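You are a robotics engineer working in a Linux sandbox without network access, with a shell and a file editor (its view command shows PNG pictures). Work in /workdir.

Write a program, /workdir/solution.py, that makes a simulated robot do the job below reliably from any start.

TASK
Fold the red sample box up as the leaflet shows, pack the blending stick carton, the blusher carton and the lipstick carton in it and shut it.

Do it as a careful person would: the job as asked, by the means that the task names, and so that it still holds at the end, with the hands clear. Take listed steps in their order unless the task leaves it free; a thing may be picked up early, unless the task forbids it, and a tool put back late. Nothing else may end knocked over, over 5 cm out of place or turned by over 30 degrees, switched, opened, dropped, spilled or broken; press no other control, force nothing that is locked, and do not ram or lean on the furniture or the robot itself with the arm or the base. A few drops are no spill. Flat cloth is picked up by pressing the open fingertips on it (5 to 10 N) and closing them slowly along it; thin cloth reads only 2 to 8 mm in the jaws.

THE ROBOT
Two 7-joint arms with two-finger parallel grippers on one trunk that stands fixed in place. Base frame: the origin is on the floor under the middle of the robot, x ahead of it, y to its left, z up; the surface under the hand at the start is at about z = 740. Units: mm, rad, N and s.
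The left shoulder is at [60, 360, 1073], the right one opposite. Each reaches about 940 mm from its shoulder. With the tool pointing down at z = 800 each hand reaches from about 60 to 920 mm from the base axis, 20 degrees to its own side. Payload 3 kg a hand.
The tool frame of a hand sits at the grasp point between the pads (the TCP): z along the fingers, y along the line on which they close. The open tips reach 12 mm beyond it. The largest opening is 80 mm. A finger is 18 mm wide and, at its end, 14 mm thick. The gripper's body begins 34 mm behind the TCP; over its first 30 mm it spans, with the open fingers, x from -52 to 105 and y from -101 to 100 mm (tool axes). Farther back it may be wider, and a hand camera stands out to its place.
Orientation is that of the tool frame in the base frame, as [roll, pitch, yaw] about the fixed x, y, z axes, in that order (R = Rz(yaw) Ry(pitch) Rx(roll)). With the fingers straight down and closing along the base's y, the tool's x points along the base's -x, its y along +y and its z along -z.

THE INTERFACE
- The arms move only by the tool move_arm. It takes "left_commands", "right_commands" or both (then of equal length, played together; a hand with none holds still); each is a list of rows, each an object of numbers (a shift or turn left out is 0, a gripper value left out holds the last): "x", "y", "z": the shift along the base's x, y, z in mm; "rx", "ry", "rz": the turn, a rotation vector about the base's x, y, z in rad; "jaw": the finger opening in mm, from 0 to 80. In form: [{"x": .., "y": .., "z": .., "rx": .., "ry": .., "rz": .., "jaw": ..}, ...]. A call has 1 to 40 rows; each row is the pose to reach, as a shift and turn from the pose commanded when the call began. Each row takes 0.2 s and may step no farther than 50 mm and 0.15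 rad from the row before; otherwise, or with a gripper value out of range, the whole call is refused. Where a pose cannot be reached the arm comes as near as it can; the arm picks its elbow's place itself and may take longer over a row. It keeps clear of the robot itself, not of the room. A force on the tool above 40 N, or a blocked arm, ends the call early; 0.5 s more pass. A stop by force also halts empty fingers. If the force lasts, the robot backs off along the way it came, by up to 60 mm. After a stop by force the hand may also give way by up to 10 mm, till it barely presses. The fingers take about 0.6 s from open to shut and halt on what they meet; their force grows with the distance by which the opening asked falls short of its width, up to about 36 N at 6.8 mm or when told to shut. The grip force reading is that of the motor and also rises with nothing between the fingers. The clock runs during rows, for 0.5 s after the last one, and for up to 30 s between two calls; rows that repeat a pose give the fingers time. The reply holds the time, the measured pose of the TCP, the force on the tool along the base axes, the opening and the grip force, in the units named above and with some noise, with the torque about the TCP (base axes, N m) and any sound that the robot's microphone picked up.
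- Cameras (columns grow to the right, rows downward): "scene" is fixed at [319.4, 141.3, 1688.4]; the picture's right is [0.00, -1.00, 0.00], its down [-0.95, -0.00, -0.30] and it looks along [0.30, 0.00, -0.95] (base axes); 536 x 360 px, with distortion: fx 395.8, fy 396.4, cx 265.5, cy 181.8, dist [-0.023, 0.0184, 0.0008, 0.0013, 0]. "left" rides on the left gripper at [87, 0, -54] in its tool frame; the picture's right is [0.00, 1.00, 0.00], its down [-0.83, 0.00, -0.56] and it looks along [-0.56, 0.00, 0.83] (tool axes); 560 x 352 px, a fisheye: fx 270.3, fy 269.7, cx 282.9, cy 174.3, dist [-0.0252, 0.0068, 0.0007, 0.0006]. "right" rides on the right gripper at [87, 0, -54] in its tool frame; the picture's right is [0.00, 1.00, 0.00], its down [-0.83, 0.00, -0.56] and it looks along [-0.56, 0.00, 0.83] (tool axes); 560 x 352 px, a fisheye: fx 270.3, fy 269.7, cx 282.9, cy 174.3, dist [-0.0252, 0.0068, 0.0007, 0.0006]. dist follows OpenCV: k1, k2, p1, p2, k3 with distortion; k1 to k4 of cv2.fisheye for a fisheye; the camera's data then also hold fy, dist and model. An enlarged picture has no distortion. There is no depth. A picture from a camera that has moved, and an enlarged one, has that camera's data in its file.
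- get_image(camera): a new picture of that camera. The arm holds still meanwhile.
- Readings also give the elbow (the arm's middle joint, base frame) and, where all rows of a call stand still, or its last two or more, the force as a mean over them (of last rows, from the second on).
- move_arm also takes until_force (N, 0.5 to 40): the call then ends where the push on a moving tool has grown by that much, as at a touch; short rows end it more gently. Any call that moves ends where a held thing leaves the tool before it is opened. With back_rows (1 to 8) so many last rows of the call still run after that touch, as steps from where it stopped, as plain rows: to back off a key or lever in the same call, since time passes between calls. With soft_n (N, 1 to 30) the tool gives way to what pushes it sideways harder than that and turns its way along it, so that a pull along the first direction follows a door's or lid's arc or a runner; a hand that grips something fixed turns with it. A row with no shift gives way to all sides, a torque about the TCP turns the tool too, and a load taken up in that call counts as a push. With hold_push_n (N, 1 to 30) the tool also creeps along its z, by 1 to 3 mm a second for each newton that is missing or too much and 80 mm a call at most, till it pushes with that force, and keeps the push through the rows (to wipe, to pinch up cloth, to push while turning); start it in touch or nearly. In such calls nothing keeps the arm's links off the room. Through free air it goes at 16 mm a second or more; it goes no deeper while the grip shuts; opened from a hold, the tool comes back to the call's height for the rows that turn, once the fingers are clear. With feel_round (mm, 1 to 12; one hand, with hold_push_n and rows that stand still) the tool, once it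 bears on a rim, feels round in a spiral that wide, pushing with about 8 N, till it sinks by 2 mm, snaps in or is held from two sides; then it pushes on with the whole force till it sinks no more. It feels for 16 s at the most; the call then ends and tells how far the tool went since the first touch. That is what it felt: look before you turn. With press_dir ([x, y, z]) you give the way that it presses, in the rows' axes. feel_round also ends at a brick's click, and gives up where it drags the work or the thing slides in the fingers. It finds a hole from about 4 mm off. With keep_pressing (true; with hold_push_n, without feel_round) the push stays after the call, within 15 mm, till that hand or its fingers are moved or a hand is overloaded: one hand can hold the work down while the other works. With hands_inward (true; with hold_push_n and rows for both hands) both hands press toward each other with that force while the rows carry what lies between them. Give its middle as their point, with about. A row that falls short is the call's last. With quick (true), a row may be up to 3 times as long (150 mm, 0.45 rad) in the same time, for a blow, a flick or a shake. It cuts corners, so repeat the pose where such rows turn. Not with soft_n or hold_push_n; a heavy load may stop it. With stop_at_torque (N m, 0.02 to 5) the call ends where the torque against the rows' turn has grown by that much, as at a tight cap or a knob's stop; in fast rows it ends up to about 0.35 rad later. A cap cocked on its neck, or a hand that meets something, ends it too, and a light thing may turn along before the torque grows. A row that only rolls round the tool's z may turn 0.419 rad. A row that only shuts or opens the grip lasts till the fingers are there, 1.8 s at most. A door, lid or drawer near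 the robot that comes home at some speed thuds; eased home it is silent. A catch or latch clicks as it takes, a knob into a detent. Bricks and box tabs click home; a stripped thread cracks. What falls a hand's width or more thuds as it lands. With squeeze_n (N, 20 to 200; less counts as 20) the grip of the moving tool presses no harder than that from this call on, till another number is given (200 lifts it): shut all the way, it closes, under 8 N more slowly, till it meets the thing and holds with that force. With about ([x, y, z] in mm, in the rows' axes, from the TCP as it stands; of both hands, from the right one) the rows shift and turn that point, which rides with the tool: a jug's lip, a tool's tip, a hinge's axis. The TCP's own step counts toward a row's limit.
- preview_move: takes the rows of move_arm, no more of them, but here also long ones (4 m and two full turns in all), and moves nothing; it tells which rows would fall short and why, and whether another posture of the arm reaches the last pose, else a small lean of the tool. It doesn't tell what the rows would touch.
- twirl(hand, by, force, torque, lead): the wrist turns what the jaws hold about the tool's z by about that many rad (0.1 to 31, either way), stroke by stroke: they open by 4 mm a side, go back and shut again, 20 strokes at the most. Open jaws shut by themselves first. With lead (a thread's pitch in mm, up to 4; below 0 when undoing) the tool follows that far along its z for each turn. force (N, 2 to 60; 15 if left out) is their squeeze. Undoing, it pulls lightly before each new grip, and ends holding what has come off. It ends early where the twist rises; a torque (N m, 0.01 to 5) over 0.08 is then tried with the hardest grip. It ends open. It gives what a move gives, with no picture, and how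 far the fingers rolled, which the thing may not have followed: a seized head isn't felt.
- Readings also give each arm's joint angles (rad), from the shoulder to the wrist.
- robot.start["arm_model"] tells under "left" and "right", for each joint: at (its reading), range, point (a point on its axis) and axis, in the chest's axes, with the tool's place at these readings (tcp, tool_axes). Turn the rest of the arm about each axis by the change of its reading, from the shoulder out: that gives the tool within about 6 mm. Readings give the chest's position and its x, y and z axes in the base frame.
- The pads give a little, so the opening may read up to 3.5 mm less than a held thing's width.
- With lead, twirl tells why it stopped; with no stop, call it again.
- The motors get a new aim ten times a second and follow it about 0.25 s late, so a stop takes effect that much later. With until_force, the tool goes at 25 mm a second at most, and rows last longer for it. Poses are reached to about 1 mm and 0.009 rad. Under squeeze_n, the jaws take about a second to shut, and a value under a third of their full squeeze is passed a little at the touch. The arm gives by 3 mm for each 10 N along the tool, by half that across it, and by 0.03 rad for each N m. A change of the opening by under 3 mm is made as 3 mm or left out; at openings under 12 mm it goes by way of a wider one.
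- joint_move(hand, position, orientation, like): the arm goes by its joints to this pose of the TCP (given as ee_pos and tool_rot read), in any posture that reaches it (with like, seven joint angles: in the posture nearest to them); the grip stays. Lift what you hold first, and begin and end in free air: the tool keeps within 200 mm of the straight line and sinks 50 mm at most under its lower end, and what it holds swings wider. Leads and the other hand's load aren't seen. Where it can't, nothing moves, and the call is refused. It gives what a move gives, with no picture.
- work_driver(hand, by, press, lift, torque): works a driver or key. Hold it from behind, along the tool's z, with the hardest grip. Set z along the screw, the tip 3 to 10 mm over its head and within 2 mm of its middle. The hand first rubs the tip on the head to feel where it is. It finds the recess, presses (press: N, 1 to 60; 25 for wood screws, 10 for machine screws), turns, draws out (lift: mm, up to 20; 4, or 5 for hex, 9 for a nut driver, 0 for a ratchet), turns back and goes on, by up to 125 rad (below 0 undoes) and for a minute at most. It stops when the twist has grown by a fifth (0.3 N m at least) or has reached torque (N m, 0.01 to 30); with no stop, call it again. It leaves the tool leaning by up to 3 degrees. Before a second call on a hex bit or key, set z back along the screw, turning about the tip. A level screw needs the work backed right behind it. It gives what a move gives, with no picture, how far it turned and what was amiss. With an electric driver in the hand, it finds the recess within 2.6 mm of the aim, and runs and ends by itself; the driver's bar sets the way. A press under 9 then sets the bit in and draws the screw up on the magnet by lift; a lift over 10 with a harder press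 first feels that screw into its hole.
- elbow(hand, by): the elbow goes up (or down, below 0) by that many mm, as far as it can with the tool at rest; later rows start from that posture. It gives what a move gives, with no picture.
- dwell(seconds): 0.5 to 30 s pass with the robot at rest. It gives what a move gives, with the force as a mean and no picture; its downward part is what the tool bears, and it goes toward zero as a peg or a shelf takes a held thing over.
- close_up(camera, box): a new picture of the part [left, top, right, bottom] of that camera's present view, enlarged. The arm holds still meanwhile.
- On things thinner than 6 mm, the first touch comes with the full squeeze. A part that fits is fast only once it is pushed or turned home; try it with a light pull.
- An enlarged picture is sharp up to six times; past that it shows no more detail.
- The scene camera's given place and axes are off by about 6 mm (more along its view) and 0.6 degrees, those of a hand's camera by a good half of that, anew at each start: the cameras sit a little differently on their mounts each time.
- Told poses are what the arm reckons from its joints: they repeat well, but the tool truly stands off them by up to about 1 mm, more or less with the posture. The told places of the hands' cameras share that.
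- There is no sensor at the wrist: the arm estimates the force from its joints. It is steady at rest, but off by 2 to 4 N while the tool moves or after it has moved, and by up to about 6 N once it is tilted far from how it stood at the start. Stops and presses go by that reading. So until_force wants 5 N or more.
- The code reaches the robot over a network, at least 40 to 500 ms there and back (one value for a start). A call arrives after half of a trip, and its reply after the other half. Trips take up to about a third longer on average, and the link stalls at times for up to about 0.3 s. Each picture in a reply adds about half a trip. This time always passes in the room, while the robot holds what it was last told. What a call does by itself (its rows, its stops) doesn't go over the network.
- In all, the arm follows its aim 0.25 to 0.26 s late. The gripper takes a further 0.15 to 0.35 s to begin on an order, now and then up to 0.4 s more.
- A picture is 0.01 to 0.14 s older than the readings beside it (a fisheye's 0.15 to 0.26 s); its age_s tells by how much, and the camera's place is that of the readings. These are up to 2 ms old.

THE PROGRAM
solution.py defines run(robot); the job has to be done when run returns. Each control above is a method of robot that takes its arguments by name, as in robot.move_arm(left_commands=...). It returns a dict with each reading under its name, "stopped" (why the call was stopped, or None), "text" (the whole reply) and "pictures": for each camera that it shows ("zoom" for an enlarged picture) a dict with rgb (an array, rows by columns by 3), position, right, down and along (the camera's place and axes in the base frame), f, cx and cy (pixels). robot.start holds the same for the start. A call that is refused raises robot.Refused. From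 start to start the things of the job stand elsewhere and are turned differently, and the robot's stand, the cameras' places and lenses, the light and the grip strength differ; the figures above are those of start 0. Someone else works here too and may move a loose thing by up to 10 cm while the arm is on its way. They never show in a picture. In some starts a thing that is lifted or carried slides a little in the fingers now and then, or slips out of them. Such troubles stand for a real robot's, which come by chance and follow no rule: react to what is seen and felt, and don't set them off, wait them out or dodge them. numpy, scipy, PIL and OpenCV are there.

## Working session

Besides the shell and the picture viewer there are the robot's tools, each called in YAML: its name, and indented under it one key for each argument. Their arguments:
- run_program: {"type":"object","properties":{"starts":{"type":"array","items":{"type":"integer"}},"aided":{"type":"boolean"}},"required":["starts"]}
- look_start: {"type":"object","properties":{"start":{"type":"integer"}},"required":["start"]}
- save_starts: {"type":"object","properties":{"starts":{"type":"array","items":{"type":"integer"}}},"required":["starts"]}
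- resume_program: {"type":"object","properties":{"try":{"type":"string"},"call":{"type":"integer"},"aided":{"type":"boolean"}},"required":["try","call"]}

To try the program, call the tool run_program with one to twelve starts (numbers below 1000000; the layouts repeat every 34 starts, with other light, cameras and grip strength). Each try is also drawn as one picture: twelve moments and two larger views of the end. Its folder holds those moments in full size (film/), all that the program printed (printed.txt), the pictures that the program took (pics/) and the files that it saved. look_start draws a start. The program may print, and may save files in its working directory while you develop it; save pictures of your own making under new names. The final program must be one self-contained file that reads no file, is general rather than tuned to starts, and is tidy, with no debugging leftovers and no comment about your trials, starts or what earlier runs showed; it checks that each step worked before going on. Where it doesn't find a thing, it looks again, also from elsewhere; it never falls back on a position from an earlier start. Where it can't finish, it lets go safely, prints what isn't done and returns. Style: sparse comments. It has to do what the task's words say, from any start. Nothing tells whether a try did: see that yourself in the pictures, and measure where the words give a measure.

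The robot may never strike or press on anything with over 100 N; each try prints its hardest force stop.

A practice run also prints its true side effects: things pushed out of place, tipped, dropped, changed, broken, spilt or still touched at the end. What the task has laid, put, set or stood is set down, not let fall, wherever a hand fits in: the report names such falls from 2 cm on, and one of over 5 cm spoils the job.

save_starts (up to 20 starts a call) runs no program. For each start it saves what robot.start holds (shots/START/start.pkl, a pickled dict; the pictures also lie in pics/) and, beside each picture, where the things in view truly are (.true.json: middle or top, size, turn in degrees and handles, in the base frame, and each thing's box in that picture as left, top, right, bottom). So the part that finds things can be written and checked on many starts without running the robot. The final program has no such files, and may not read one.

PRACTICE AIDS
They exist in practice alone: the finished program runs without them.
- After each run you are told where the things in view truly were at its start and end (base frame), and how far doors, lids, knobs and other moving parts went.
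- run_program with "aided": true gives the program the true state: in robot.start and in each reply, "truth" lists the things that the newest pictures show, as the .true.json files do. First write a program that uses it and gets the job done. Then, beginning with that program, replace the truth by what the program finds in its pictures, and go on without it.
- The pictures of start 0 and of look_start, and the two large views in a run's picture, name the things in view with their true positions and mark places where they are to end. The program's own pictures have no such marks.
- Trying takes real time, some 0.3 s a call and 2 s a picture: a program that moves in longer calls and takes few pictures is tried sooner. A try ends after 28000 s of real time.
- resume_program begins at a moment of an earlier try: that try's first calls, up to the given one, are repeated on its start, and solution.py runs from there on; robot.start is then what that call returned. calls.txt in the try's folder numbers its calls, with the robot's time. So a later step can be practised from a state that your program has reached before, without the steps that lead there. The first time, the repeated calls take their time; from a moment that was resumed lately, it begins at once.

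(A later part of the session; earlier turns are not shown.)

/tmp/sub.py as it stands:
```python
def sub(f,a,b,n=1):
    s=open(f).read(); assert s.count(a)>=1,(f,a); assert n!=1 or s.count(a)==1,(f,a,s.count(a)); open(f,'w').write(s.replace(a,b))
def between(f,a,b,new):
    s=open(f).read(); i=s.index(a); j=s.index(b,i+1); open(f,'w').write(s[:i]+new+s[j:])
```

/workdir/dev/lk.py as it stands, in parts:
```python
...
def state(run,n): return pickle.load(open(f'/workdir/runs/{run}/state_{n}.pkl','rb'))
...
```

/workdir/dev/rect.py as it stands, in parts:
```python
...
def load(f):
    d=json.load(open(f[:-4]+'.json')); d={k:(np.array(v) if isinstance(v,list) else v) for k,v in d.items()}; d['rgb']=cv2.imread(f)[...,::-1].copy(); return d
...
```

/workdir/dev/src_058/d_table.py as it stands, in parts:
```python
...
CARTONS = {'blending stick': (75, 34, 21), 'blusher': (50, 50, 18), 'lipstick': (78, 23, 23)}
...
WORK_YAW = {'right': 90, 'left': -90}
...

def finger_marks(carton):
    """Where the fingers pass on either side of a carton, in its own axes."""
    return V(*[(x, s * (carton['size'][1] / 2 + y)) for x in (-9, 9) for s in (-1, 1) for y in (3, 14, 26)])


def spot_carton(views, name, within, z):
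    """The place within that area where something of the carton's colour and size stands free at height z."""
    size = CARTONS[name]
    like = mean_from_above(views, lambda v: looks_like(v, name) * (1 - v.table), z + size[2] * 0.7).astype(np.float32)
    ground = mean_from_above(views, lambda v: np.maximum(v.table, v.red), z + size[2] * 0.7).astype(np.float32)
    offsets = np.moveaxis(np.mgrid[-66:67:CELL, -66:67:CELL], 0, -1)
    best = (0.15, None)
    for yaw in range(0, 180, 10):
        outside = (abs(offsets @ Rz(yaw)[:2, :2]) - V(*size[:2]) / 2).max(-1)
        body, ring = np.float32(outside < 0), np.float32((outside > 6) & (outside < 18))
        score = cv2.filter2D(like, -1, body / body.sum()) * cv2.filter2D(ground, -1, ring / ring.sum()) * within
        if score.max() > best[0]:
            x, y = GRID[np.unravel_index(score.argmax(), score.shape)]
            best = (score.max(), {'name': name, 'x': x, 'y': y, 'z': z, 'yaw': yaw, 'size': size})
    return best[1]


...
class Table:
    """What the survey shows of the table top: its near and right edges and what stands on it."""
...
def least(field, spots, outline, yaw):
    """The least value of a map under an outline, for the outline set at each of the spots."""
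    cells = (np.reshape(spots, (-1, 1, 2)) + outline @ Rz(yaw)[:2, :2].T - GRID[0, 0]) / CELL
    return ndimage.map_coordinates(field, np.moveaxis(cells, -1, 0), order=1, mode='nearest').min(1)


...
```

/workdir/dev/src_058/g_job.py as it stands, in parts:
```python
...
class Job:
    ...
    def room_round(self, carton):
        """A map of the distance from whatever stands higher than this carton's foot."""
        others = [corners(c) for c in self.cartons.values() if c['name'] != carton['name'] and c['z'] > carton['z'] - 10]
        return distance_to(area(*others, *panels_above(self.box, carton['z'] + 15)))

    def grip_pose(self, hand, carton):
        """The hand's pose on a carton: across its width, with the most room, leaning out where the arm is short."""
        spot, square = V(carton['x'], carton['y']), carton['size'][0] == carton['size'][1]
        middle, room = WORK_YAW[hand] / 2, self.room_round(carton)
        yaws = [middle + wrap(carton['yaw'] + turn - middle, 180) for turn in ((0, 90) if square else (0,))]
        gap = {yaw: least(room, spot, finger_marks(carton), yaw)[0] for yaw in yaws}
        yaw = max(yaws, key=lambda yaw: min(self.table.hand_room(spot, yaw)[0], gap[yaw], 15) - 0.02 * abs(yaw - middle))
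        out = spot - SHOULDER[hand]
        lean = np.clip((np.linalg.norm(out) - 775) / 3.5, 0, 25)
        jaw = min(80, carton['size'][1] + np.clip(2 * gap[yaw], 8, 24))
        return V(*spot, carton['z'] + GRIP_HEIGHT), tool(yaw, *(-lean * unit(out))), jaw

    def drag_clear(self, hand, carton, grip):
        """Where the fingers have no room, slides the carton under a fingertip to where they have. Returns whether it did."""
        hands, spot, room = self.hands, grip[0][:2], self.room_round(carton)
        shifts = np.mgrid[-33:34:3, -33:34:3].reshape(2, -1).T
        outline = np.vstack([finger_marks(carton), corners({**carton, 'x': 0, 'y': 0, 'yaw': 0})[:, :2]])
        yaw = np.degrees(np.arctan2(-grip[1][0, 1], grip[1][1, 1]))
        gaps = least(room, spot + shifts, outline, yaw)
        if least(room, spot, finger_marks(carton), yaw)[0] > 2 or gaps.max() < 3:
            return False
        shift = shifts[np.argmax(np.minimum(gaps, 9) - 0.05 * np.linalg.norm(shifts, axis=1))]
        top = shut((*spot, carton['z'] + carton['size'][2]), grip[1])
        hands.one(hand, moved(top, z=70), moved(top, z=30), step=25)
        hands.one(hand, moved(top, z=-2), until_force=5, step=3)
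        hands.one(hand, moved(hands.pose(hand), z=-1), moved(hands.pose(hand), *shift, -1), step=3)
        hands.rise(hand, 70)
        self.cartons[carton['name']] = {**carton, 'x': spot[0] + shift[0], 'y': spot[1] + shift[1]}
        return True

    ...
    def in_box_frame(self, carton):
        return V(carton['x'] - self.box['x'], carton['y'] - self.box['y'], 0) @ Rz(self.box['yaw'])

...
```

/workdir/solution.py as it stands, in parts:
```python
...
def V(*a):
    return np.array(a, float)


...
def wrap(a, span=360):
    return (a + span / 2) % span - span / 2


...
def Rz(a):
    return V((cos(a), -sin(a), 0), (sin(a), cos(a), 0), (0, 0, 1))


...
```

run_program:
  starts: [110,111,113,114,115,116]
  aided: true

```text
start 110: the program ran to its end; ended at 1382 s after 797 calls; force stops 0; side effects: sample stick was dropped, not set down; blending stick carton was let fall 14 cm into its place; picture: runs/059_start110/film.png
truly, at the start (base frame, mm): red sample box middle [653.0, 101.0, 741.0], turned -29.0 degrees; blending stick carton middle [471.0, 335.0, 750.0], turned -63.0 degrees; red sample box inside top [654.0, 102.0, 743.0], turned -29.0 degrees; blusher carton middle [514.0, -149.0, 749.0], turned -64.0 degrees; lipstick carton middle [453.0, -23.0, 751.0], turned 61.0 degrees; red sample box right front ear middle [713.0, -24.0, 741.0], turned to -0.0 degrees (shut 90.0, open 0.0); red sample box inner wall middle [591.0, -11.0, 741.0], turned to 0.0 degrees (shut 90.0, open 0.0); red sample box wall top middle [603.0, 11.0, 741.0], turned to -0.0 degrees (shut 90.0, open 0.0); red sample box front wall middle [615.0, 32.0, 741.0], turned to -0.0 degrees (shut 90.0, open 0.0); red sample box left side middle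 [554.0, 156.0, 741.0], turned to 0.0 degrees (shut 90.0, open 0.0); red sample box left back ear middle [592.0, 224.0, 741.0], turned to 0.0 degrees (shut 90.0, open 0.0); red sample box right side middle [752.0, 46.0, 741.0], turned to 0.0 degrees (shut 90.0, open 0.0); red sample box left front ear middle [516.0, 85.0, 741.0], turned to -0.0 degrees (shut 90.0, open 0.0); red sample box left lid wing middle [638.0, 285.0, 741.0], turned to 0.0 degrees (shut 90.0, open 0.0); red sample box back wall middle [691.0, 169.0, 741.0], turned to -0.0 degrees (shut 90.0, open 0.0); red sample box right back ear middle [790.0, 114.0, 741.0], turned to 0.0 degrees (shut 90.0, open 0.0)
truly, at the end (base frame, mm): red sample box middle [483.0, -68.0, 741.0], turned -1.0 degrees; red sample box inside top [483.0, -67.0, 743.0], turned -1.0 degrees; red sample box wall top middle [481.0, -122.0, 785.0], turned to 80.2 degrees (shut 90.0, open 0.0); red sample box lid flap middle [482.0, -113.0, 767.0], turned to 86.2 degrees (shut 90.0, open 0.0); red sample box front wall middle [481.0, -125.0, 763.0], turned to 89.4 degrees (shut 90.0, open 0.0); red sample box inner wall middle [481.0, -118.0, 765.0], turned to 98.8 degrees (shut 90.0, open 0.0); red sample box lid middle [483.0, -61.0, 784.0], turned to 93.3 degrees (shut 90.0, open 0.0); red sample box left side middle [391.0, -66.0, 763.0], turned to 89.5 degrees (shut 90.0, open 0.0); red sample box right side middle [574.0, -70.0, 763.0], turned to 89.5 degrees (shut 90.0, open 0.0); red sample box back wall middle [484.0, -11.0, 763.0], turned to 87.1 degrees (shut 90.0, open 0.0); gold applicator head middle [557.0, 494.0, 762.0], turned -78.0 degrees
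truly, parts that move: red sample box right front ear turns from 90 (shut) to 0 (open) degrees: -0 at the start, -22.5 to 156.8 on the way, 89.9 at the end; red sample box inner wall turns from 90 (shut) to 0 (open) degrees: 0 at the start, 0 to 108.7 on the way, 98.8 at the end; red sample box wall top turns from 90 (shut) to 0 (open) degrees: -0 at the start, -0 to 98.2 on the way, 80.2 at the end; red sample box front wall turns from 90 (shut) to 0 (open) degrees: -0 at the start, -0.1 to 90.8 on the way, 89.4 at the end; red sample box left side turns from 90 (shut) to 0 (open) degrees: 0 at the start, -0.4 to 145.9 on the way, 89.5 at the end; red sample box left back ear turns from 90 (shut) to 0 (open) degrees: 0 at the start, -27.4 to 157.9 on the way, 90.3 at the end; red sample box right side turns from 90 (shut) to 0 (open) degrees: 0 at the start, 0 to 144.1 on the way, 89.5 at the end; red sample box left front ear turns from 90 (shut) to 0 (open) degrees: -0 at the start, -27.5 to 157 on the way, 89.8 at the end

start 111: the program ran to its end; ended at 1176 s after 766 calls; force stops 0; side effects: sample stick was dropped, not set down; sample blush was dropped, not set down; blending stick carton was let fall 15 cm into its place; blusher carton was let fall 6 cm into its place; picture: runs/059_start111/film.png
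truly, at the start (base frame, mm): red sample box middle [590.0, -2.0, 741.0], turned 111.0 degrees; blending stick carton middle [518.0, 234.0, 750.0], turned -41.0 degrees; red sample box inside top [588.0, -3.0, 743.0], turned 111.0 degrees; blusher carton middle [420.0, -310.0, 749.0], turned -70.0 degrees; lipstick carton middle [579.0, -214.0, 751.0], turned 150.0 degrees; red sample box right front ear middle [624.0, 132.0, 741.0], turned to -0.0 degrees (shut 90.0, open 0.0); red sample box right side middle [549.0, 103.0, 741.0], turned to 0.0 degrees (shut 90.0, open 0.0); red sample box inner wall middle [709.0, 44.0, 741.0], turned to 0.0 degrees (shut 90.0, open 0.0); red sample box wall top middle [686.0, 35.0, 741.0], turned to -0.0 degrees (shut 90.0, open 0.0); red sample box front wall middle [663.0, 26.0, 741.0], turned to -0.0 degrees (shut 90.0, open 0.0); leaflet middle [884.0, 18.0, 873.0], turned -84.0 degrees; gold applicator head middle [588.0, 397.0, 762.0], turned -96.0 degrees; red sample box left lid wing middle [483.0, -153.0, 741.0], turned to 0.0 degrees (shut 90.0, open 0.0); red sample box left back ear middle [558.0, -135.0, 741.0], turned to 0.0 degrees (shut 90.0, open 0.0); red sample box right back ear middle [476.0, 75.0, 741.0], turned to 0.0 degrees (shut 90.0, open 0.0); gold applicator head middle [507.0, 394.0, 762.0], turned -78.0 degrees
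truly, at the end (base frame, mm): red sample box middle [434.0, -81.0, 741.0], turned 0.0 degrees; blending stick carton middle [395.0, -78.0, 753.0], turned -90.0 degrees; red sample box inside top [434.0, -80.0, 743.0], turned 0.0 degrees; blusher carton middle [452.0, -102.0, 752.0], turned -91.0 degrees; lipstick carton middle [617.0, -243.0, 751.0], turned -180.0 degrees; red sample box wall top middle [434.0, -135.0, 785.0], turned to 82.0 degrees (shut 90.0, open 0.0); red sample box inner wall middle [434.0, -131.0, 764.0], turned to 96.9 degrees (shut 90.0, open 0.0); red sample box front wall middle [434.0, -138.0, 763.0], turned to 89.4 degrees (shut 90.0, open 0.0); red sample box right front ear middle [499.0, -135.0, 764.0], turned to 89.5 degrees (shut 90.0, open 0.0); red sample box right side middle [526.0, -82.0, 763.0], turned to 88.7 degrees (shut 90.0, open 0.0); red sample box left front ear middle [369.0, -134.0, 764.0], turned to 89.5 degrees (shut 90.0, open 0.0); red sample box right back ear middle [502.0, -28.0, 763.0], turned to 88.2 degrees (shut 90.0, open 0.0); red sample box right lid wing middle [521.0, 40.0, 815.0], turned to 93.7 degrees (shut 90.0, open 0.0); red sample box left side middle [342.0, -81.0, 763.0], turned to 88.7 degrees (shut 90.0, open 0.0); red sample box back wall middle [435.0, -8.0, 755.0], turned to 39.2 degrees (shut 90.0, open 0.0); red sample box lid middle [435.0, 49.0, 802.0], turned to 0.2 degrees (shut 90.0, open 0.0)
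truly, parts that move: red sample box right front ear turns from 90 (shut) to 0 (open) degrees: -0 at the start, -25.2 to 156.5 on the way, 89.5 at the end; red sample box right side turns from 90 (shut) to 0 (open) degrees: 0 at the start, 0 to 145.1 on the way, 88.7 at the end; red sample box inner wall turns from 90 (shut) to 0 (open) degrees: 0 at the start, 0 to 108.7 on the way, 96.9 at the end; red sample box wall top turns from 90 (shut) to 0 (open) degrees: -0 at the start, -0 to 98.3 on the way, 82 at the end; red sample box front wall turns from 90 (shut) to 0 (open) degrees: -0 at the start, -0.1 to 91.4 on the way, 89.4 at the end; red sample box left lid wing turns from 90 (shut) to 0 (open) degrees: 0 at the start, 0 to 160.8 on the way, 95.5 at the end; red sample box left back ear turns from 90 (shut) to 0 (open) degrees: 0 at the start, -28.6 to 158.8 on the way, 89.8 at the end; red sample box right back ear turns from 90 (shut) to 0 (open) degrees: 0 at the start, -25.1 to 155.3 on the way, 88.2 at the end
Not done: pack the cartons, shut the box (the blusher carton could not be gripped).

start 113: the program ran to its end; ended at 1455 s after 792 calls; force stops 0; side effects: none; picture: runs/059_start113/film.png
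truly, at the start (base frame, mm): red sample box middle [534.0, -89.0, 741.0], turned -90.0 degrees; blending stick carton middle [485.0, 142.0, 750.0], turned -7.0 degrees; red sample box inside top [536.0, -89.0, 743.0], turned -90.0 degrees; blusher carton middle [606.0, -325.0, 749.0], turned -176.0 degrees; lipstick carton middle [507.0, -297.0, 751.0], turned 6.0 degrees; gold applicator head middle [638.0, 297.0, 762.0], turned -96.0 degrees; red sample box left lid wing middle [688.0, 13.0, 741.0], turned to 0.0 degrees (shut 90.0, open 0.0); red sample box left back ear middle [612.0, 24.0, 741.0], turned to 0.0 degrees (shut 90.0, open 0.0); gold applicator head middle [557.0, 294.0, 762.0], turned -78.0 degrees; red sample box left side middle [534.0, 24.0, 741.0], turned to 0.0 degrees (shut 90.0, open 0.0); gold applicator head middle [642.0, 359.0, 762.0], turned -100.0 degrees; gold applicator head middle [555.0, 358.0, 762.0], turned -91.0 degrees; red sample box lid middle [685.0, -90.0, 741.0], turned to -0.0 degrees (shut 90.0, open 0.0); red sample box back wall middle [612.0, -89.0, 741.0], turned to -0.0 degrees (shut 90.0, open 0.0); red sample box left front ear middle [454.0, 24.0, 741.0], turned to -0.0 degrees (shut 90.0, open 0.0); red sample box lid flap middle [754.0, -90.0, 741.0], turned to 0.0 degrees (shut 90.0, open 0.0)
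truly, at the end (base frame, mm): red sample box inside top [481.0, -130.0, 743.0], turned -1.0 degrees; red sample box wall top middle [480.0, -185.0, 785.0], turned to 80.7 degrees (shut 90.0, open 0.0); red sample box lid flap middle [480.0, -177.0, 767.0], turned to 86.2 degrees (shut 90.0, open 0.0); red sample box front wall middle [480.0, -189.0, 763.0], turned to 89.4 degrees (shut 90.0, open 0.0); red sample box inner wall middle [480.0, -182.0, 764.0], turned to 98.2 degrees (shut 90.0, open 0.0); red sample box lid middle [481.0, -125.0, 784.0], turned to 93.2 degrees (shut 90.0, open 0.0); red sample box left side middle [389.0, -130.0, 763.0], turned to 89.4 degrees (shut 90.0, open 0.0); red sample box right side middle [572.0, -133.0, 763.0], turned to 89.4 degrees (shut 90.0, open 0.0); red sample box back wall middle [481.0, -74.0, 763.0], turned to 87.1 degrees (shut 90.0, open 0.0); gold applicator head middle [557.0, 294.0, 762.0], turned -78.0 degrees; gold applicator head middle [638.0, 297.0, 762.0], turned -96.0 degrees; gold applicator head middle [555.0, 358.0, 762.0], turned -91.0 degrees; gold applicator head middle [642.0, 359.0, 762.0], turned -100.0 degrees; red cap middle [515.0, 454.0, 752.0], turned 0.0 degrees
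truly, parts that move: red sample box left lid wing turns from 90 (shut) to 0 (open) degrees: 0 at the start, -0.1 to 156.9 on the way, 93.1 at the end; red sample box left back ear turns from 90 (shut) to 0 (open) degrees: 0 at the start, -27.9 to 158.6 on the way, 89.3 at the end; red sample box left side turns from 90 (shut) to 0 (open) degrees: 0 at the start, -0.9 to 146.4 on the way, 89.4 at the end; red sample box lid turns from 90 (shut) to 0 (open) degrees: -0 at the start, -0.7 to 93.2 on the way, 93.2 at the end; red sample box back wall turns from 90 (shut) to 0 (open) degrees: -0 at the start, -2.1 to 90.6 on the way, 87.1 at the end; red sample box left front ear turns from 90 (shut) to 0 (open) degrees: -0 at the start, -27.9 to 155.7 on the way, 89.7 at the end; red sample box lid flap turns from 90 (shut) to 0 (open) degrees: 0 at the start, -0.1 to 109.1 on the way, 86.2 at the end; red sample box right side turns from 90 (shut) to 0 (open) degrees: 0 at the start, 0 to 145.7 on the way, 89.4 at the end

start 114: the program ran to its end; ended at 1178 s after 737 calls; force stops 0; side effects: none; picture: runs/059_start114/film.png
truly, at the start (base frame, mm): red sample box middle [583.0, -67.0, 741.0], turned 117.0 degrees; blending stick carton middle [736.0, 179.0, 750.0], turned 42.0 degrees; red sample box inside top [581.0, -68.0, 743.0], turned 117.0 degrees; blusher carton middle [774.0, -281.0, 749.0], turned -89.0 degrees; lipstick carton middle [512.0, -338.0, 751.0], turned -143.0 degrees; red sample box left back ear middle [564.0, -203.0, 741.0], turned to 0.0 degrees (shut 90.0, open 0.0); red sample box left lid wing middle [492.0, -228.0, 741.0], turned to 0.0 degrees (shut 90.0, open 0.0); red sample box left side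 middle [634.0, -168.0, 741.0], turned to 0.0 degrees (shut 90.0, open 0.0); red sample box right front ear middle [603.0, 70.0, 741.0], turned to -0.0 degrees (shut 90.0, open 0.0); gold applicator head middle [607.0, 344.0, 762.0], turned -78.0 degrees; gold applicator head middle [688.0, 347.0, 762.0], turned -96.0 degrees; red sample box right side middle [531.0, 34.0, 741.0], turned to 0.0 degrees (shut 90.0, open 0.0); red sample box lid middle [448.0, -135.0, 741.0], turned to -0.0 degrees (shut 90.0, open 0.0); red sample box left front ear middle [705.0, -131.0, 741.0], turned to -0.0 degrees (shut 90.0, open 0.0); red sample box back wall middle [513.0, -102.0, 741.0], turned to -0.0 degrees (shut 90.0, open 0.0); red sample box lid flap middle [387.0, -166.0, 741.0], turned to -0.0 degrees (shut 90.0, open 0.0)
truly, at the end (base frame, mm): red sample box inside top [538.0, -78.0, 743.0], turned -1.0 degrees; red sample box wall top middle [537.0, -134.0, 785.0], turned to 80.7 degrees (shut 90.0, open 0.0); red sample box lid flap middle [537.0, -125.0, 768.0], turned to 86.9 degrees (shut 90.0, open 0.0); red sample box front wall middle [537.0, -137.0, 763.0], turned to 89.4 degrees (shut 90.0, open 0.0); red sample box inner wall middle [537.0, -130.0, 764.0], turned to 98.3 degrees (shut 90.0, open 0.0); red sample box lid middle [538.0, -73.0, 785.0], turned to 92.5 degrees (shut 90.0, open 0.0); red sample box left side middle [446.0, -79.0, 763.0], turned to 89.4 degrees (shut 90.0, open 0.0); red sample box right side middle [630.0, -82.0, 763.0], turned to 89.4 degrees (shut 90.0, open 0.0); red sample box back wall middle [539.0, -22.0, 763.0], turned to 87.0 degrees (shut 90.0, open 0.0); gold applicator head middle [607.0, 344.0, 762.0], turned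 -78.0 degrees; gold applicator head middle [688.0, 347.0, 762.0], turned -96.0 degrees; gold applicator head middle [605.0, 408.0, 762.0], turned -91.0 degrees; gold applicator head middle [692.0, 409.0, 762.0], turned -100.0 degrees; red cap middle [565.0, 504.0, 752.0], turned 0.0 degrees; red cap middle [619.0, 503.0, 752.0], turned 0.0 degrees
truly, parts that move: red sample box left back ear turns from 90 (shut) to 0 (open) degrees: 0 at the start, -27.9 to 155.5 on the way, 89.3 at the end; red sample box left lid wing turns from 90 (shut) to 0 (open) degrees: 0 at the start, 0 to 160.3 on the way, 95.1 at the end; red sample box left side turns from 90 (shut) to 0 (open) degrees: 0 at the start, -0.8 to 146.5 on the way, 89.4 at the end; red sample box right front ear turns from 90 (shut) to 0 (open) degrees: -0 at the start, -24.9 to 156.6 on the way, 89.9 at the end; red sample box right side turns from 90 (shut) to 0 (open) degrees: 0 at the start, 0 to 145 on the way, 89.4 at the end; red sample box lid turns from 90 (shut) to 0 (open) degrees: -0 at the start, -1.5 to 92.7 on the way, 92.5 at the end; red sample box left front ear turns from 90 (shut) to 0 (open) degrees: -0 at the start, -27.9 to 158.7 on the way, 89.6 at the end; red sample box back wall turns from 90 (shut) to 0 (open) degrees: -0 at the start, -1.9 to 90.6 on the way, 87 at the end

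start 115: the program ran to its end; ended at 1334 s after 834 calls; force stops 0; side effects: sample blush was dropped, not set down; blusher carton was let fall 6 cm into its place; picture: runs/059_start115/film.png
truly, at the start (base frame, mm): red sample box middle [695.0, -40.0, 741.0], turned 56.0 degrees; blending stick carton middle [689.0, 195.0, 750.0], turned -35.0 degrees; red sample box inside top [693.0, -39.0, 743.0], turned 56.0 degrees; blusher carton middle [760.0, -244.0, 749.0], turned -130.0 degrees; lipstick carton middle [639.0, -346.0, 751.0], turned -36.0 degrees; red sample box right lid wing middle [625.0, 131.0, 741.0], turned to 0.0 degrees (shut 90.0, open 0.0); red sample box lid flap middle [513.0, 83.0, 741.0], turned to 0.0 degrees (shut 90.0, open 0.0); gold applicator head middle [657.0, 294.0, 762.0], turned -78.0 degrees; red sample box right back ear middle [694.0, 97.0, 741.0], turned to 0.0 degrees (shut 90.0, open 0.0); red sample box lid middle [570.0, 45.0, 741.0], turned to -0.0 degrees (shut 90.0, open 0.0); red sample box back wall middle [630.0, 4.0, 741.0], turned to -0.0 degrees (shut 90.0, open 0.0); gold applicator head middle [738.0, 297.0, 762.0], turned -96.0 degrees; gold applicator head middle [655.0, 358.0, 762.0], turned -91.0 degrees; red sample box right side middle [758.0, 54.0, 741.0], turned to 0.0 degrees (shut 90.0, open 0.0); red sample box left lid wing middle [510.0, -38.0, 741.0], turned to 0.0 degrees (shut 90.0, open 0.0); gold applicator head middle [742.0, 359.0, 762.0], turned -100.0 degrees
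truly, at the end (base frame, mm): red sample box inside top [594.0, -127.0, 743.0], turned -7.0 degrees; red sample box wall top middle [587.0, -182.0, 785.0], turned to 84.4 degrees (shut 90.0, open 0.0); red sample box lid flap middle [588.0, -173.0, 768.0], turned to 86.6 degrees (shut 90.0, open 0.0); red sample box front wall middle [587.0, -185.0, 763.0], turned to 89.3 degrees (shut 90.0, open 0.0); red sample box inner wall middle [588.0, -178.0, 764.0], turned to 94.6 degrees (shut 90.0, open 0.0); red sample box lid middle [595.0, -121.0, 785.0], turned to 92.8 degrees (shut 90.0, open 0.0); red sample box left lid wing middle [508.0, -113.0, 769.0], turned to 92.1 degrees (shut 90.0, open 0.0); red sample box left side middle [503.0, -117.0, 763.0], turned to 89.4 degrees (shut 90.0, open 0.0); red sample box right side middle [685.0, -140.0, 763.0], turned to 89.4 degrees (shut 90.0, open 0.0); red sample box back wall middle [601.0, -71.0, 763.0], turned to 87.0 degrees (shut 90.0, open 0.0); gold applicator head middle [657.0, 294.0, 762.0], turned -78.0 degrees; gold applicator head middle [738.0, 297.0, 762.0], turned -96.0 degrees; gold applicator head middle [655.0, 358.0, 762.0], turned -91.0 degrees; gold applicator head middle [742.0, 359.0, 762.0], turned -100.0 degrees; red cap middle [615.0, 453.0, 752.0], turned 0.0 degrees; red cap middle [669.0, 452.0, 752.0], turned 0.0 degrees
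truly, parts that move: red sample box right lid wing turns from 90 (shut) to 0 (open) degrees: 0 at the start, 0 to 151.7 on the way, 89.7 at the end; red sample box lid flap turns from 90 (shut) to 0 (open) degrees: 0 at the start, -0.1 to 109.1 on the way, 86.6 at the end; red sample box right back ear turns from 90 (shut) to 0 (open) degrees: 0 at the start, -20.7 to 154.6 on the way, 89.3 at the end; red sample box lid turns from 90 (shut) to 0 (open) degrees: -0 at the start, -0.5 to 92.8 on the way, 92.8 at the end; red sample box back wall turns from 90 (shut) to 0 (open) degrees: -0 at the start, -2.4 to 90.6 on the way, 87 at the end; red sample box right side turns from 90 (shut) to 0 (open) degrees: 0 at the start, 0 to 143.5 on the way, 89.4 at the end; red sample box left lid wing turns from 90 (shut) to 0 (open) degrees: 0 at the start, -0.1 to 155.5 on the way, 92.1 at the end; red sample box left side turns from 90 (shut) to 0 (open) degrees: 0 at the start, -0.2 to 146.5 on the way, 89.4 at the end

start 116: the program ran to its end; ended at 1192 s after 765 calls; force stops 0; side effects: none; picture: runs/059_start116/film.png
truly, at the start (base frame, mm): red sample box middle [605.0, 18.0, 741.0], turned -83.0 degrees; blending stick carton middle [525.0, 290.0, 750.0], turned 109.0 degrees; red sample box inside top [606.0, 18.0, 743.0], turned -83.0 degrees; blusher carton middle [770.0, -221.0, 749.0], turned -167.0 degrees; lipstick carton middle [604.0, -193.0, 751.0], turned -96.0 degrees; red sample box left side middle [591.0, 130.0, 741.0], turned to 0.0 degrees (shut 90.0, open 0.0); red sample box left back ear middle [668.0, 140.0, 741.0], turned to 0.0 degrees (shut 90.0, open 0.0); red sample box left front ear middle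 [511.0, 120.0, 741.0], turned to -0.0 degrees (shut 90.0, open 0.0); red sample box left lid wing middle [744.0, 139.0, 741.0], turned to 0.0 degrees (shut 90.0, open 0.0); red sample box back wall middle [682.0, 28.0, 741.0], turned to -0.0 degrees (shut 90.0, open 0.0); red sample box front wall middle [527.0, 8.0, 741.0], turned to -0.0 degrees (shut 90.0, open 0.0); red sample box right front ear middle [539.0, -104.0, 741.0], turned to -0.0 degrees (shut 90.0, open 0.0); red sample box wall top middle [502.0, 5.0, 741.0], turned to -0.0 degrees (shut 90.0, open 0.0); red sample box right side middle [619.0, -94.0, 741.0], turned to 0.0 degrees (shut 90.0, open 0.0); red sample box inner wall middle [478.0, 2.0, 741.0], turned to 0.0 degrees (shut 90.0, open 0.0); red sample box lid middle [755.0, 37.0, 741.0], turned to -0.0 degrees (shut 90.0, open 0.0)
truly, at the end (base frame, mm): red sample box inside top [526.0, -74.0, 743.0], turned -3.0 degrees; red sample box wall top middle [523.0, -129.0, 784.0], turned to 90.7 degrees (shut 90.0, open 0.0); red sample box lid flap middle [524.0, -121.0, 767.0], turned to 86.1 degrees (shut 90.0, open 0.0); red sample box front wall middle [523.0, -133.0, 763.0], turned to 89.3 degrees (shut 90.0, open 0.0); red sample box inner wall middle [524.0, -126.0, 763.0], turned to 88.4 degrees (shut 90.0, open 0.0); red sample box lid middle [527.0, -69.0, 784.0], turned to 93.3 degrees (shut 90.0, open 0.0); red sample box left lid wing middle [440.0, -66.0, 769.0], turned to 92.1 degrees (shut 90.0, open 0.0); red sample box left side middle [435.0, -71.0, 763.0], turned to 89.4 degrees (shut 90.0, open 0.0); red sample box right side middle [618.0, -81.0, 763.0], turned to 89.4 degrees (shut 90.0, open 0.0); red sample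 box back wall middle [530.0, -18.0, 763.0], turned to 87.1 degrees (shut 90.0, open 0.0); gold applicator head middle [607.0, 444.0, 762.0], turned -78.0 degrees; gold applicator head middle [688.0, 447.0, 762.0], turned -96.0 degrees; leaflet middle [955.0, 175.0, 873.0], turned -92.0 degrees; gold applicator head middle [605.0, 508.0, 762.0], turned -91.0 degrees
truly, parts that move: red sample box left side turns from 90 (shut) to 0 (open) degrees: 0 at the start, -0.8 to 146.3 on the way, 89.4 at the end; red sample box left back ear turns from 90 (shut) to 0 (open) degrees: 0 at the start, -27.9 to 159.5 on the way, 89.3 at the end; red sample box left front ear turns from 90 (shut) to 0 (open) degrees: -0 at the start, -27.9 to 159.8 on the way, 89.5 at the end; red sample box left lid wing turns from 90 (shut) to 0 (open) degrees: 0 at the start, -0.2 to 155.4 on the way, 92.1 at the end; red sample box back wall turns from 90 (shut) to 0 (open) degrees: -0 at the start, -2 to 90.6 on the way, 87.1 at the end; red sample box front wall turns from 90 (shut) to 0 (open) degrees: -0 at the start, -0.1 to 90.8 on the way, 89.3 at the end; red sample box right front ear turns from 90 (shut) to 0 (open) degrees: -0 at the start, -24.6 to 157.7 on the way, 89.5 at the end; red sample box wall top turns from 90 (shut) to 0 (open) degrees: -0 at the start, -0 to 98.8 on the way, 90.7 at the end
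```

```bash
cd /workdir; cp -r src dev/src_059; for d in runs/059_*; do echo "== $d: $(grep -E 'INJECT|False|STOP|DRAG|FAILED|TUCKED' $d/hook.txt | cut -c1-90 | sed 's/^ *//' | tr '\n' ';' | cut -c1-420)"; done; tail -12 runs/059_start111/hook.txt | cut -c1-110; python3 dev/lg.py 059_start111 700 745 r | grep -E "STOP|g[0-9]" | cut -c1-100 | head
```

```text
== runs/059_start110: INJECT drop 583 blendin from 158 [([-18.0, 23.0], 13, 21, 0)];604 put blendin False (-18,24,21) err -0,1,1 z3;INJECT drop 659 blusher from 70 [([153.0, -36.0], 9, 78, 180)];680 put blusher False (151,-39,78) err -1,1,1 z0;
== runs/059_start111: INJECT drop 612 blendin from 156 [([-39.0, 4.0], 13, -90, 0)];633 put blendin False (-42,2,90) err -2,-3,0 z3;INJECT drop 688 blusher from 70 [([16.0, -19.0], 12, 89, 0)];709 put blusher False (16,-20,89) err -0,-0,0 z3;DRAG 717 blusher [ 18. -19.] [ 19. -43.];
== runs/059_start113: INJECT drop 556 blendin from 158 [([-5.0, 27.0], 19, 58, 19)];577 put blendin False (-6,29,58) err -2,2,0 z3;INJECT drop 675 lipstic from 70 [([103.0, -97.0], 11, 56, 0)];696 put lipstic False (100,-98,54) err -1,1,-1 z0;
== runs/059_start114: INJECT drop 523 blendin from 158 [([-14.0, 17.0], 13, -68, 180)];544 put blendin False (-13,18,112) err 0,1,0 z3;INJECT drop 599 blusher from 70 [([87.0, -103.0], 9, 89, 180)];620 put blusher False (86,-104,-4) err 1,0,-2 z0;
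== runs/059_start115: INJECT drop 589 blusher from 70 [([22.0, -3.0], 12, -83, 0)];610 put blusher False (23,-1,5) err 1,2,-1 z3;DRAG 618 blusher [23. -2.] [23. 10.];DRAG 648 blusher [26.  3.] [26. 12.];INJECT drop 718 lipstic from 70 [([75.0, -123.0], 11, -87, 0)];739 put lipstic False (59,-128,87) err -0,4,1 z0;
== runs/059_start116: INJECT drop 563 blusher from 70 [([156.0, -32.0], 9, 8, 180)];584 put blusher False (153,-43,4) err -1,-1,-0 z0;INJECT drop 641 lipstic from 70 [([107.0, -90.0], 11, 45, 0)];662 put lipstic False (100,-97,41) err -2,-1,-1 z0;DRAG 670 lipstic [107. -90.] [114. -99.];
649 put blendin True (-24,-140,-0) err 0,1,-0 z0
654 pack q0.97 (2,-1,-360)
670 put blendin True (-40,4,-270) err 1,1,-0 z3
675 pack q0.97 (2,0,-360)
  MOVED 684 _lo:1524 blusher [528, -295, 749] [0, 0, 71]
  MOVED 685 _lo:1527 blusher [528, -295, 820] [-77, 211, 0]
  MOVED 686 _lo:1527 blusher [451, -84, 820] [0, 0, -68]
  INJECT drop 688 blusher from 70 [([16.0, -19.0], 12, 89, 0)]
690 refind ('blusher',)
709 put blusher False (16,-20,89) err -0,-0,0 z3
  MOVED 716 drag_clear:1257 blusher [451, -84, 752] [1, -24, 0]
  DRAG 717 blusher [ 18. -19.] [ 19. -43.]
715 1256 t1114 r(453.0,-83.8,33.3) F(0,1,-0) w0.0 STOP
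725 1290 t1132 r(453.2,-107.1,21.5) F(-1,-0,1) w58.9 g20
726 1291 t1133 r(453.2,-107.1,21.5) F(-1,-0,1) w58.9 g19
734 1288 t1142 r(452.6,-98.6,59.4) F(-0,0,-0) w58.9 STOP
741 1288 t1149 r(451.9,-99.0,59.5) F(1,1,-0) w58.9 STOP
```

```bash
cd /workdir; cat > /tmp/e.py <<'EOF'
exec(open('dev/sub.py').read())
g,d='src/g_job.py','src/d_table.py'
between(d,"def finger_marks","def spot_carton",'''def grip_turns(carton):
    return (0, 90) if carton['size'][0] == carton['size'][1] else (0,)


def finger_marks(carton):
    """Where the fingers pass on either side of a carton, in its own axes."""
    return V(*[(x, s * (carton['size'][1] / 2 + y)) for x in (-9, 0, 9) for s in (-1, 1) for y in range(2, 27, 3)])


''')
sub(g,"""        spot, square = V(carton['x'], carton['y']), carton['size'][0] == carton['size'][1]
        middle, room = WORK_YAW[hand] / 2, self.room_round(carton)
        yaws = [middle + wrap(carton['yaw'] + turn - middle, 180) for turn in ((0, 90) if square else (0,))]
""","""        spot, middle, room = V(carton['x'], carton['y']), WORK_YAW[hand] / 2, self.room_round(carton)
        yaws = [middle + wrap(carton['yaw'] + turn - middle, 180) for turn in grip_turns(carton)]
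""")
between(g,"        shifts = np.mgrid","        shift = shifts[",'''        yaws = [carton['yaw'] + turn for turn in grip_turns(carton)]
        shifts = np.mgrid[-33:34:3, -33:34:3].reshape(2, -1).T
        body = np.mgrid[-0.5:0.5:27j, -0.5:0.5:17j].reshape(2, -1).T * carton['size'][:2]
        gaps = np.max([least(room, spot + shifts, np.vstack([body, finger_marks(carton)]), yaw) for yaw in yaws], axis=0)
        if gaps.max() < 2 or any(least(room, spot, finger_marks(carton), yaw)[0] > 1.5 for yaw in yaws):
            return False
''')
EOF
python3 /tmp/e.py; cat > /tmp/t2.py <<'EOF'
exec(open('/workdir/dev/lk.py').read())
class H:
    def one(self,*a,**k): pass
    def rise(self,*a): pass
    def pose(self,h): return V(0,0,0),np.eye(3),0
st=state('059_start111',675); j=Job.__new__(Job); j.__dict__.update(st); j.hands=H(); j.table=Table.__new__(Table); j.table.__dict__.update(pickle.load(open('/workdir/runs/059_start111/table.pkl','rb')))
b=j.box
for name,x,y,yaw in (('blusher',16,-20,89),('blusher',22,-3,7),('blusher',60,20,0),('blusher',83,-88,3),('lipstick',107,0,90),('lipstick',0,-72,0),('lipstick',76,0,90),('lipstick',-10,0,90),('lipstick',30,-35,0),('lipstick',46,3,90),('lipstick',250,-100,0)):
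    p=V(b['x'],b['y'],0)+Rz(b['yaw'])@V(x,y,0); c=dict(name=name,x=p[0],y=p[1],z=0,yaw=yaw+b['yaw'],size=CARTONS[name]); j.cartons={**st['cartons'],name:c}
    r=j.drag_clear('right',c,j.grip_pose('right',c)); c2=j.cartons[name]; g=j.grip_pose('right',c2)
    print(name,(x,y,yaw),r,j.in_box_frame(c2)[:2].round(),'jaw',round(g[2]),'closing',g[1][:2,1].round(1))
EOF
python3 /tmp/t2.py; rm -f dev/extra.py; dev/build.sh final; python3 -m pyflakes solution.py 2>&1 | head; awk 'length>135' solution.py | wc -l; grep -n -i -E "start [0-9]|run 0|trial|debug|truth|open\(" solution.py
```

```text
blusher (16, -20, 89) True [16. 13.] jaw 70 closing [0. 1.]
blusher (22, -3, 7) True [22. 12.] jaw 67 closing [-0.1  1. ]
blusher (60, 20, 0) True [27. 17.] jaw 62 closing [0. 1.]
blusher (83, -88, 3) False [ 83. -88.] jaw 74 closing [-1. -0.]
lipstick (107, 0, 90) True [137.   0.] jaw 41 closing [-1.  0.]
lipstick (0, -72, 0) True [   0. -105.] jaw 44 closing [0. 1.]
lipstick (76, 0, 90) True [43.  3.] jaw 42 closing [-1.  0.]
lipstick (-10, 0, 90) True [23.  0.] jaw 41 closing [-1.  0.]
lipstick (30, -35, 0) True [30. -2.] jaw 40 closing [0. 1.]
lipstick (46, 3, 90) False [46.  3.] jaw 36 closing [-1.  0.]
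lipstick (250, -100, 0) False [ 250. -100.] jaw 47 closing [0. 1.]
python3.13: No module named pyflakes
0
```

```bash
cd /workdir; cp -r src dev/src_060; cp solution.py dev/final_060.py; tail -22 solution.py; wc -l solution.py
```

```text
                return
        raise GiveUp('a carton did not stay in the box')

    def work(self):
        self.survey()
        self.clear_space()
        for stage in (self.fold, self.fill, self.close):
            stage()
            self.to_do.pop(0)


def run(robot):
    job = Job(robot)
    try:
        job.work()
    except (GiveUp, Stopped) as why:
        print(f'Not done: {", ".join(job.to_do)} ({why}).')
        try:
            job.back_off()
            job.lift()
        except Stopped as again:
            print(f'The hands could not be drawn clear ({again}).')
1439 solution.py
```

run_program:
  starts: [3400,3413,3414,3416,3419,3420,3421,3423,3424,3425,3427,3430]

```text
start 3400: the program ran to its end; ended at 1038 s after 646 calls; force stops 0; side effects: none; picture: runs/060_start3400/film.png
truly, at the start (base frame, mm): red sample box middle [551.0, 97.0, 741.0], turned 48.0 degrees; blending stick carton middle [624.0, 406.0, 750.0], turned -147.0 degrees; red sample box inside top [549.0, 98.0, 743.0], turned 48.0 degrees; blusher carton middle [452.0, -131.0, 749.0], turned 31.0 degrees; lipstick carton middle [661.0, -158.0, 751.0], turned -175.0 degrees; red sample box right lid wing middle [506.0, 276.0, 741.0], turned to 0.0 degrees (shut 90.0, open 0.0); red sample box right back ear middle [570.0, 232.0, 741.0], turned to 0.0 degrees (shut 90.0, open 0.0); gold applicator head middle [557.0, 494.0, 762.0], turned -78.0 degrees; red sample box right side middle [627.0, 180.0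, 741.0], turned to 0.0 degrees (shut 90.0, open 0.0); red sample box lid middle [439.0, 199.0, 741.0], turned to -0.0 degrees (shut 90.0, open 0.0); red sample box lid flap middle [389.0, 245.0, 741.0], turned to 0.0 degrees (shut 90.0, open 0.0); red sample box back wall middle [493.0, 150.0, 741.0], turned to -0.0 degrees (shut 90.0, open 0.0); gold applicator head middle [638.0, 497.0, 762.0], turned -96.0 degrees; red sample box left front ear middle [534.0, -41.0, 741.0], turned to -0.0 degrees (shut 90.0, open 0.0); gold applicator head middle [555.0, 558.0, 762.0], turned -91.0 degrees; red sample box right front ear middle [686.0, 126.0, 741.0], turned to -0.0 degrees (shut 90.0, open 0.0)
truly, at the end (base frame, mm): red sample box middle [481.0, -68.0, 741.0], turned -3.0 degrees; red sample box inside top [482.0, -67.0, 743.0], turned -3.0 degrees; red sample box wall top middle [478.0, -122.0, 785.0], turned to 81.2 degrees (shut 90.0, open 0.0); red sample box lid flap middle [479.0, -114.0, 767.0], turned to 86.2 degrees (shut 90.0, open 0.0); red sample box front wall middle [478.0, -125.0, 763.0], turned to 89.4 degrees (shut 90.0, open 0.0); red sample box inner wall middle [479.0, -118.0, 764.0], turned to 97.8 degrees (shut 90.0, open 0.0); red sample box lid middle [482.0, -61.0, 784.0], turned to 93.3 degrees (shut 90.0, open 0.0); red sample box right side middle [573.0, -74.0, 763.0], turned to 89.4 degrees (shut 90.0, open 0.0); red sample box left side middle [390.0, -63.0, 763.0], turned to 89.4 degrees (shut 90.0, open 0.0); red sample box back wall middle [485.0, -11.0, 763.0], turned to 87.1 degrees (shut 90.0, open 0.0); gold applicator head middle [557.0, 494.0, 762.0], turned -78.0 degrees
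truly, parts that move: red sample box right lid wing turns from 90 (shut) to 0 (open) degrees: 0 at the start, 0 to 158.4 on the way, 93.9 at the end; red sample box right back ear turns from 90 (shut) to 0 (open) degrees: 0 at the start, -25.3 to 156.7 on the way, 89.3 at the end; red sample box right side turns from 90 (shut) to 0 (open) degrees: 0 at the start, 0 to 145.1 on the way, 89.4 at the end; red sample box lid turns from 90 (shut) to 0 (open) degrees: -0 at the start, -0.6 to 93.3 on the way, 93.3 at the end; red sample box lid flap turns from 90 (shut) to 0 (open) degrees: 0 at the start, -0.1 to 111.6 on the way, 86.2 at the end; red sample box back wall turns from 90 (shut) to 0 (open) degrees: -0 at the start, -2 to 90.6 on the way, 87.1 at the end; red sample box left front ear turns from 90 (shut) to 0 (open) degrees: -0 at the start, -34.3 to 157.4 on the way, 89.5 at the end; red sample box right front ear turns from 90 (shut) to 0 (open) degrees: -0 at the start, -25.3 to 157.3 on the way, 89.5 at the end

start 3413: the program ran to its end; ended at 1274 s after 688 calls; force stops 0; side effects: none; picture: runs/060_start3413/film.png
truly, at the start (base frame, mm): red sample box middle [695.0, -40.0, 741.0], turned 56.0 degrees; blending stick carton middle [689.0, 195.0, 750.0], turned -35.0 degrees; red sample box inside top [693.0, -39.0, 743.0], turned 56.0 degrees; blusher carton middle [760.0, -243.0, 749.0], turned -130.0 degrees; lipstick carton middle [639.0, -346.0, 751.0], turned -36.0 degrees; red sample box right lid wing middle [625.0, 131.0, 741.0], turned to 0.0 degrees (shut 90.0, open 0.0); red sample box lid middle [570.0, 45.0, 741.0], turned to -0.0 degrees (shut 90.0, open 0.0); red sample box lid flap middle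 [513.0, 84.0, 741.0], turned to 0.0 degrees (shut 90.0, open 0.0); red sample box right back ear middle [694.0, 97.0, 741.0], turned to 0.0 degrees (shut 90.0, open 0.0); red sample box back wall middle [630.0, 4.0, 741.0], turned to -0.0 degrees (shut 90.0, open 0.0); red sample box left lid wing middle [510.0, -38.0, 741.0], turned to 0.0 degrees (shut 90.0, open 0.0); gold applicator head middle [657.0, 294.0, 762.0], turned -78.0 degrees; red sample box right side middle [758.0, 54.0, 741.0], turned to 0.0 degrees (shut 90.0, open 0.0); red sample box left back ear middle [567.0, -90.0, 741.0], turned to 0.0 degrees (shut 90.0, open 0.0); red sample box left side middle [631.0, -133.0, 741.0], turned to 0.0 degrees (shut 90.0, open 0.0); gold applicator head middle [738.0, 297.0, 762.0], turned -96.0 degrees
truly, at the end (base frame, mm): red sample box wall top middle [587.0, -183.0, 785.0], turned to 81.8 degrees (shut 90.0, open 0.0); red sample box front wall middle [587.0, -187.0, 763.0], turned to 89.4 degrees (shut 90.0, open 0.0); red sample box inner wall middle [587.0, -179.0, 764.0], turned to 97.2 degrees (shut 90.0, open 0.0); red sample box lid flap middle [587.0, -175.0, 765.0], turned to 85.3 degrees (shut 90.0, open 0.0); red sample box lid middle [588.0, -123.0, 783.0], turned to 94.3 degrees (shut 90.0, open 0.0); red sample box left lid wing middle [502.0, -124.0, 768.0], turned to 93.3 degrees (shut 90.0, open 0.0); red sample box left side middle [496.0, -129.0, 763.0], turned to 89.6 degrees (shut 90.0, open 0.0); red sample box right side middle [680.0, -131.0, 763.0], turned to 89.5 degrees (shut 90.0, open 0.0); red sample box back wall middle [589.0, -72.0, 763.0], turned to 87.2 degrees (shut 90.0, open 0.0); gold applicator head middle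 [657.0, 294.0, 762.0], turned -78.0 degrees; gold applicator head middle [738.0, 297.0, 762.0], turned -96.0 degrees; gold applicator head middle [655.0, 359.0, 762.0], turned -91.0 degrees; gold applicator head middle [742.0, 359.0, 762.0], turned -100.0 degrees; red cap middle [615.0, 454.0, 752.0], turned 0.0 degrees; red cap middle [669.0, 453.0, 752.0], turned 0.0 degrees
truly, parts that move: red sample box right lid wing turns from 90 (shut) to 0 (open) degrees: 0 at the start, 0 to 162.6 on the way, 96.6 at the end; red sample box lid turns from 90 (shut) to 0 (open) degrees: -0 at the start, -0.6 to 94.3 on the way, 94.3 at the end; red sample box lid flap turns from 90 (shut) to 0 (open) degrees: 0 at the start, -0.1 to 110.6 on the way, 85.3 at the end; red sample box right back ear turns from 90 (shut) to 0 (open) degrees: 0 at the start, -21.4 to 155.1 on the way, 90.1 at the end; red sample box back wall turns from 90 (shut) to 0 (open) degrees: -0 at the start, -2 to 90.6 on the way, 87.2 at the end; red sample box left lid wing turns from 90 (shut) to 0 (open) degrees: 0 at the start, 0 to 157.3 on the way, 93.3 at the end; red sample box right side turns from 90 (shut) to 0 (open) degrees: 0 at the start, 0 to 143.7 on the way, 89.5 at the end; red sample box left back ear turns from 90 (shut) to 0 (open) degrees: 0 at the start, -24.4 to 158.3 on the way, 89.3 at the end

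start 3414: the program ran to its end; ended at 1031 s after 627 calls; force stops 0; side effects: none; picture: runs/060_start3414/film.png
truly, at the start (base frame, mm): red sample box middle [605.0, 18.0, 741.0], turned -83.0 degrees; blending stick carton middle [525.0, 289.0, 750.0], turned 109.0 degrees; red sample box inside top [606.0, 18.0, 743.0], turned -83.0 degrees; blusher carton middle [770.0, -221.0, 749.0], turned -167.0 degrees; lipstick carton middle [604.0, -193.0, 751.0], turned -96.0 degrees; red sample box left side middle [591.0, 130.0, 741.0], turned to 0.0 degrees (shut 90.0, open 0.0); red sample box left front ear middle [511.0, 120.0, 741.0], turned to -0.0 degrees (shut 90.0, open 0.0); red sample box right front ear middle [539.0, -104.0, 741.0], turned to -0.0 degrees (shut 90.0, open 0.0); red sample box left back ear middle [668.0, 140.0, 741.0], turned to 0.0 degrees (shut 90.0, open 0.0); red sample box right side middle [619.0, -94.0, 741.0], turned to 0.0 degrees (shut 90.0, open 0.0); red sample box inner wall middle [478.0, 2.0, 741.0], turned to 0.0 degrees (shut 90.0, open 0.0); red sample box front wall middle [527.0, 8.0, 741.0], turned to -0.0 degrees (shut 90.0, open 0.0); red sample box wall top middle [502.0, 5.0, 741.0], turned to -0.0 degrees (shut 90.0, open 0.0); gold applicator head middle [607.0, 444.0, 762.0], turned -78.0 degrees; red sample box left lid wing middle [744.0, 139.0, 741.0], turned to 0.0 degrees (shut 90.0, open 0.0); red sample box back wall middle [682.0, 28.0, 741.0], turned to -0.0 degrees (shut 90.0, open 0.0)
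truly, at the end (base frame, mm): red sample box middle [532.0, -66.0, 741.0], turned -4.0 degrees; red sample box inside top [532.0, -64.0, 743.0], turned -4.0 degrees; red sample box wall top middle [528.0, -120.0, 785.0], turned to 80.2 degrees (shut 90.0, open 0.0); red sample box lid flap middle [529.0, -111.0, 768.0], turned to 86.9 degrees (shut 90.0, open 0.0); red sample box front wall middle [528.0, -123.0, 763.0], turned to 89.4 degrees (shut 90.0, open 0.0); red sample box inner wall middle [529.0, -116.0, 765.0], turned to 98.7 degrees (shut 90.0, open 0.0); red sample box lid middle [532.0, -59.0, 785.0], turned to 92.5 degrees (shut 90.0, open 0.0); red sample box right side middle [623.0, -72.0, 763.0], turned to 89.4 degrees (shut 90.0, open 0.0); red sample box left side middle [440.0, -60.0, 763.0], turned to 89.4 degrees (shut 90.0, open 0.0); red sample box back wall middle [536.0, -8.0, 763.0], turned to 87.0 degrees (shut 90.0, open 0.0); gold applicator head middle [607.0, 444.0, 762.0], turned -78.0 degrees; gold applicator head middle [688.0, 447.0, 762.0], turned -96.0 degrees; leaflet middle [955.0, 175.0, 873.0], turned -92.0 degrees; gold applicator head middle [605.0, 508.0, 762.0], turned -91.0 degrees
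truly, parts that move: red sample box left side turns from 90 (shut) to 0 (open) degrees: 0 at the start, -0.2 to 146.8 on the way, 89.4 at the end; red sample box left front ear turns from 90 (shut) to 0 (open) degrees: -0 at the start, -28.7 to 157.1 on the way, 89.5 at the end; red sample box right front ear turns from 90 (shut) to 0 (open) degrees: -0 at the start, -26.9 to 157.4 on the way, 89.5 at the end; red sample box left back ear turns from 90 (shut) to 0 (open) degrees: 0 at the start, -28.7 to 156.7 on the way, 89.3 at the end; red sample box right side turns from 90 (shut) to 0 (open) degrees: 0 at the start, 0 to 145.7 on the way, 89.4 at the end; red sample box inner wall turns from 90 (shut) to 0 (open) degrees: 0 at the start, 0 to 108 on the way, 98.7 at the end; red sample box front wall turns from 90 (shut) to 0 (open) degrees: -0 at the start, -0.1 to 90.6 on the way, 89.4 at the end; red sample box wall top turns from 90 (shut) to 0 (open) degrees: -0 at the start, -0 to 98.8 on the way, 80.2 at the end

start 3416: the program ran to its end; ended at 1093 s after 672 calls; force stops 0; side effects: none; picture: runs/060_start3416/film.png
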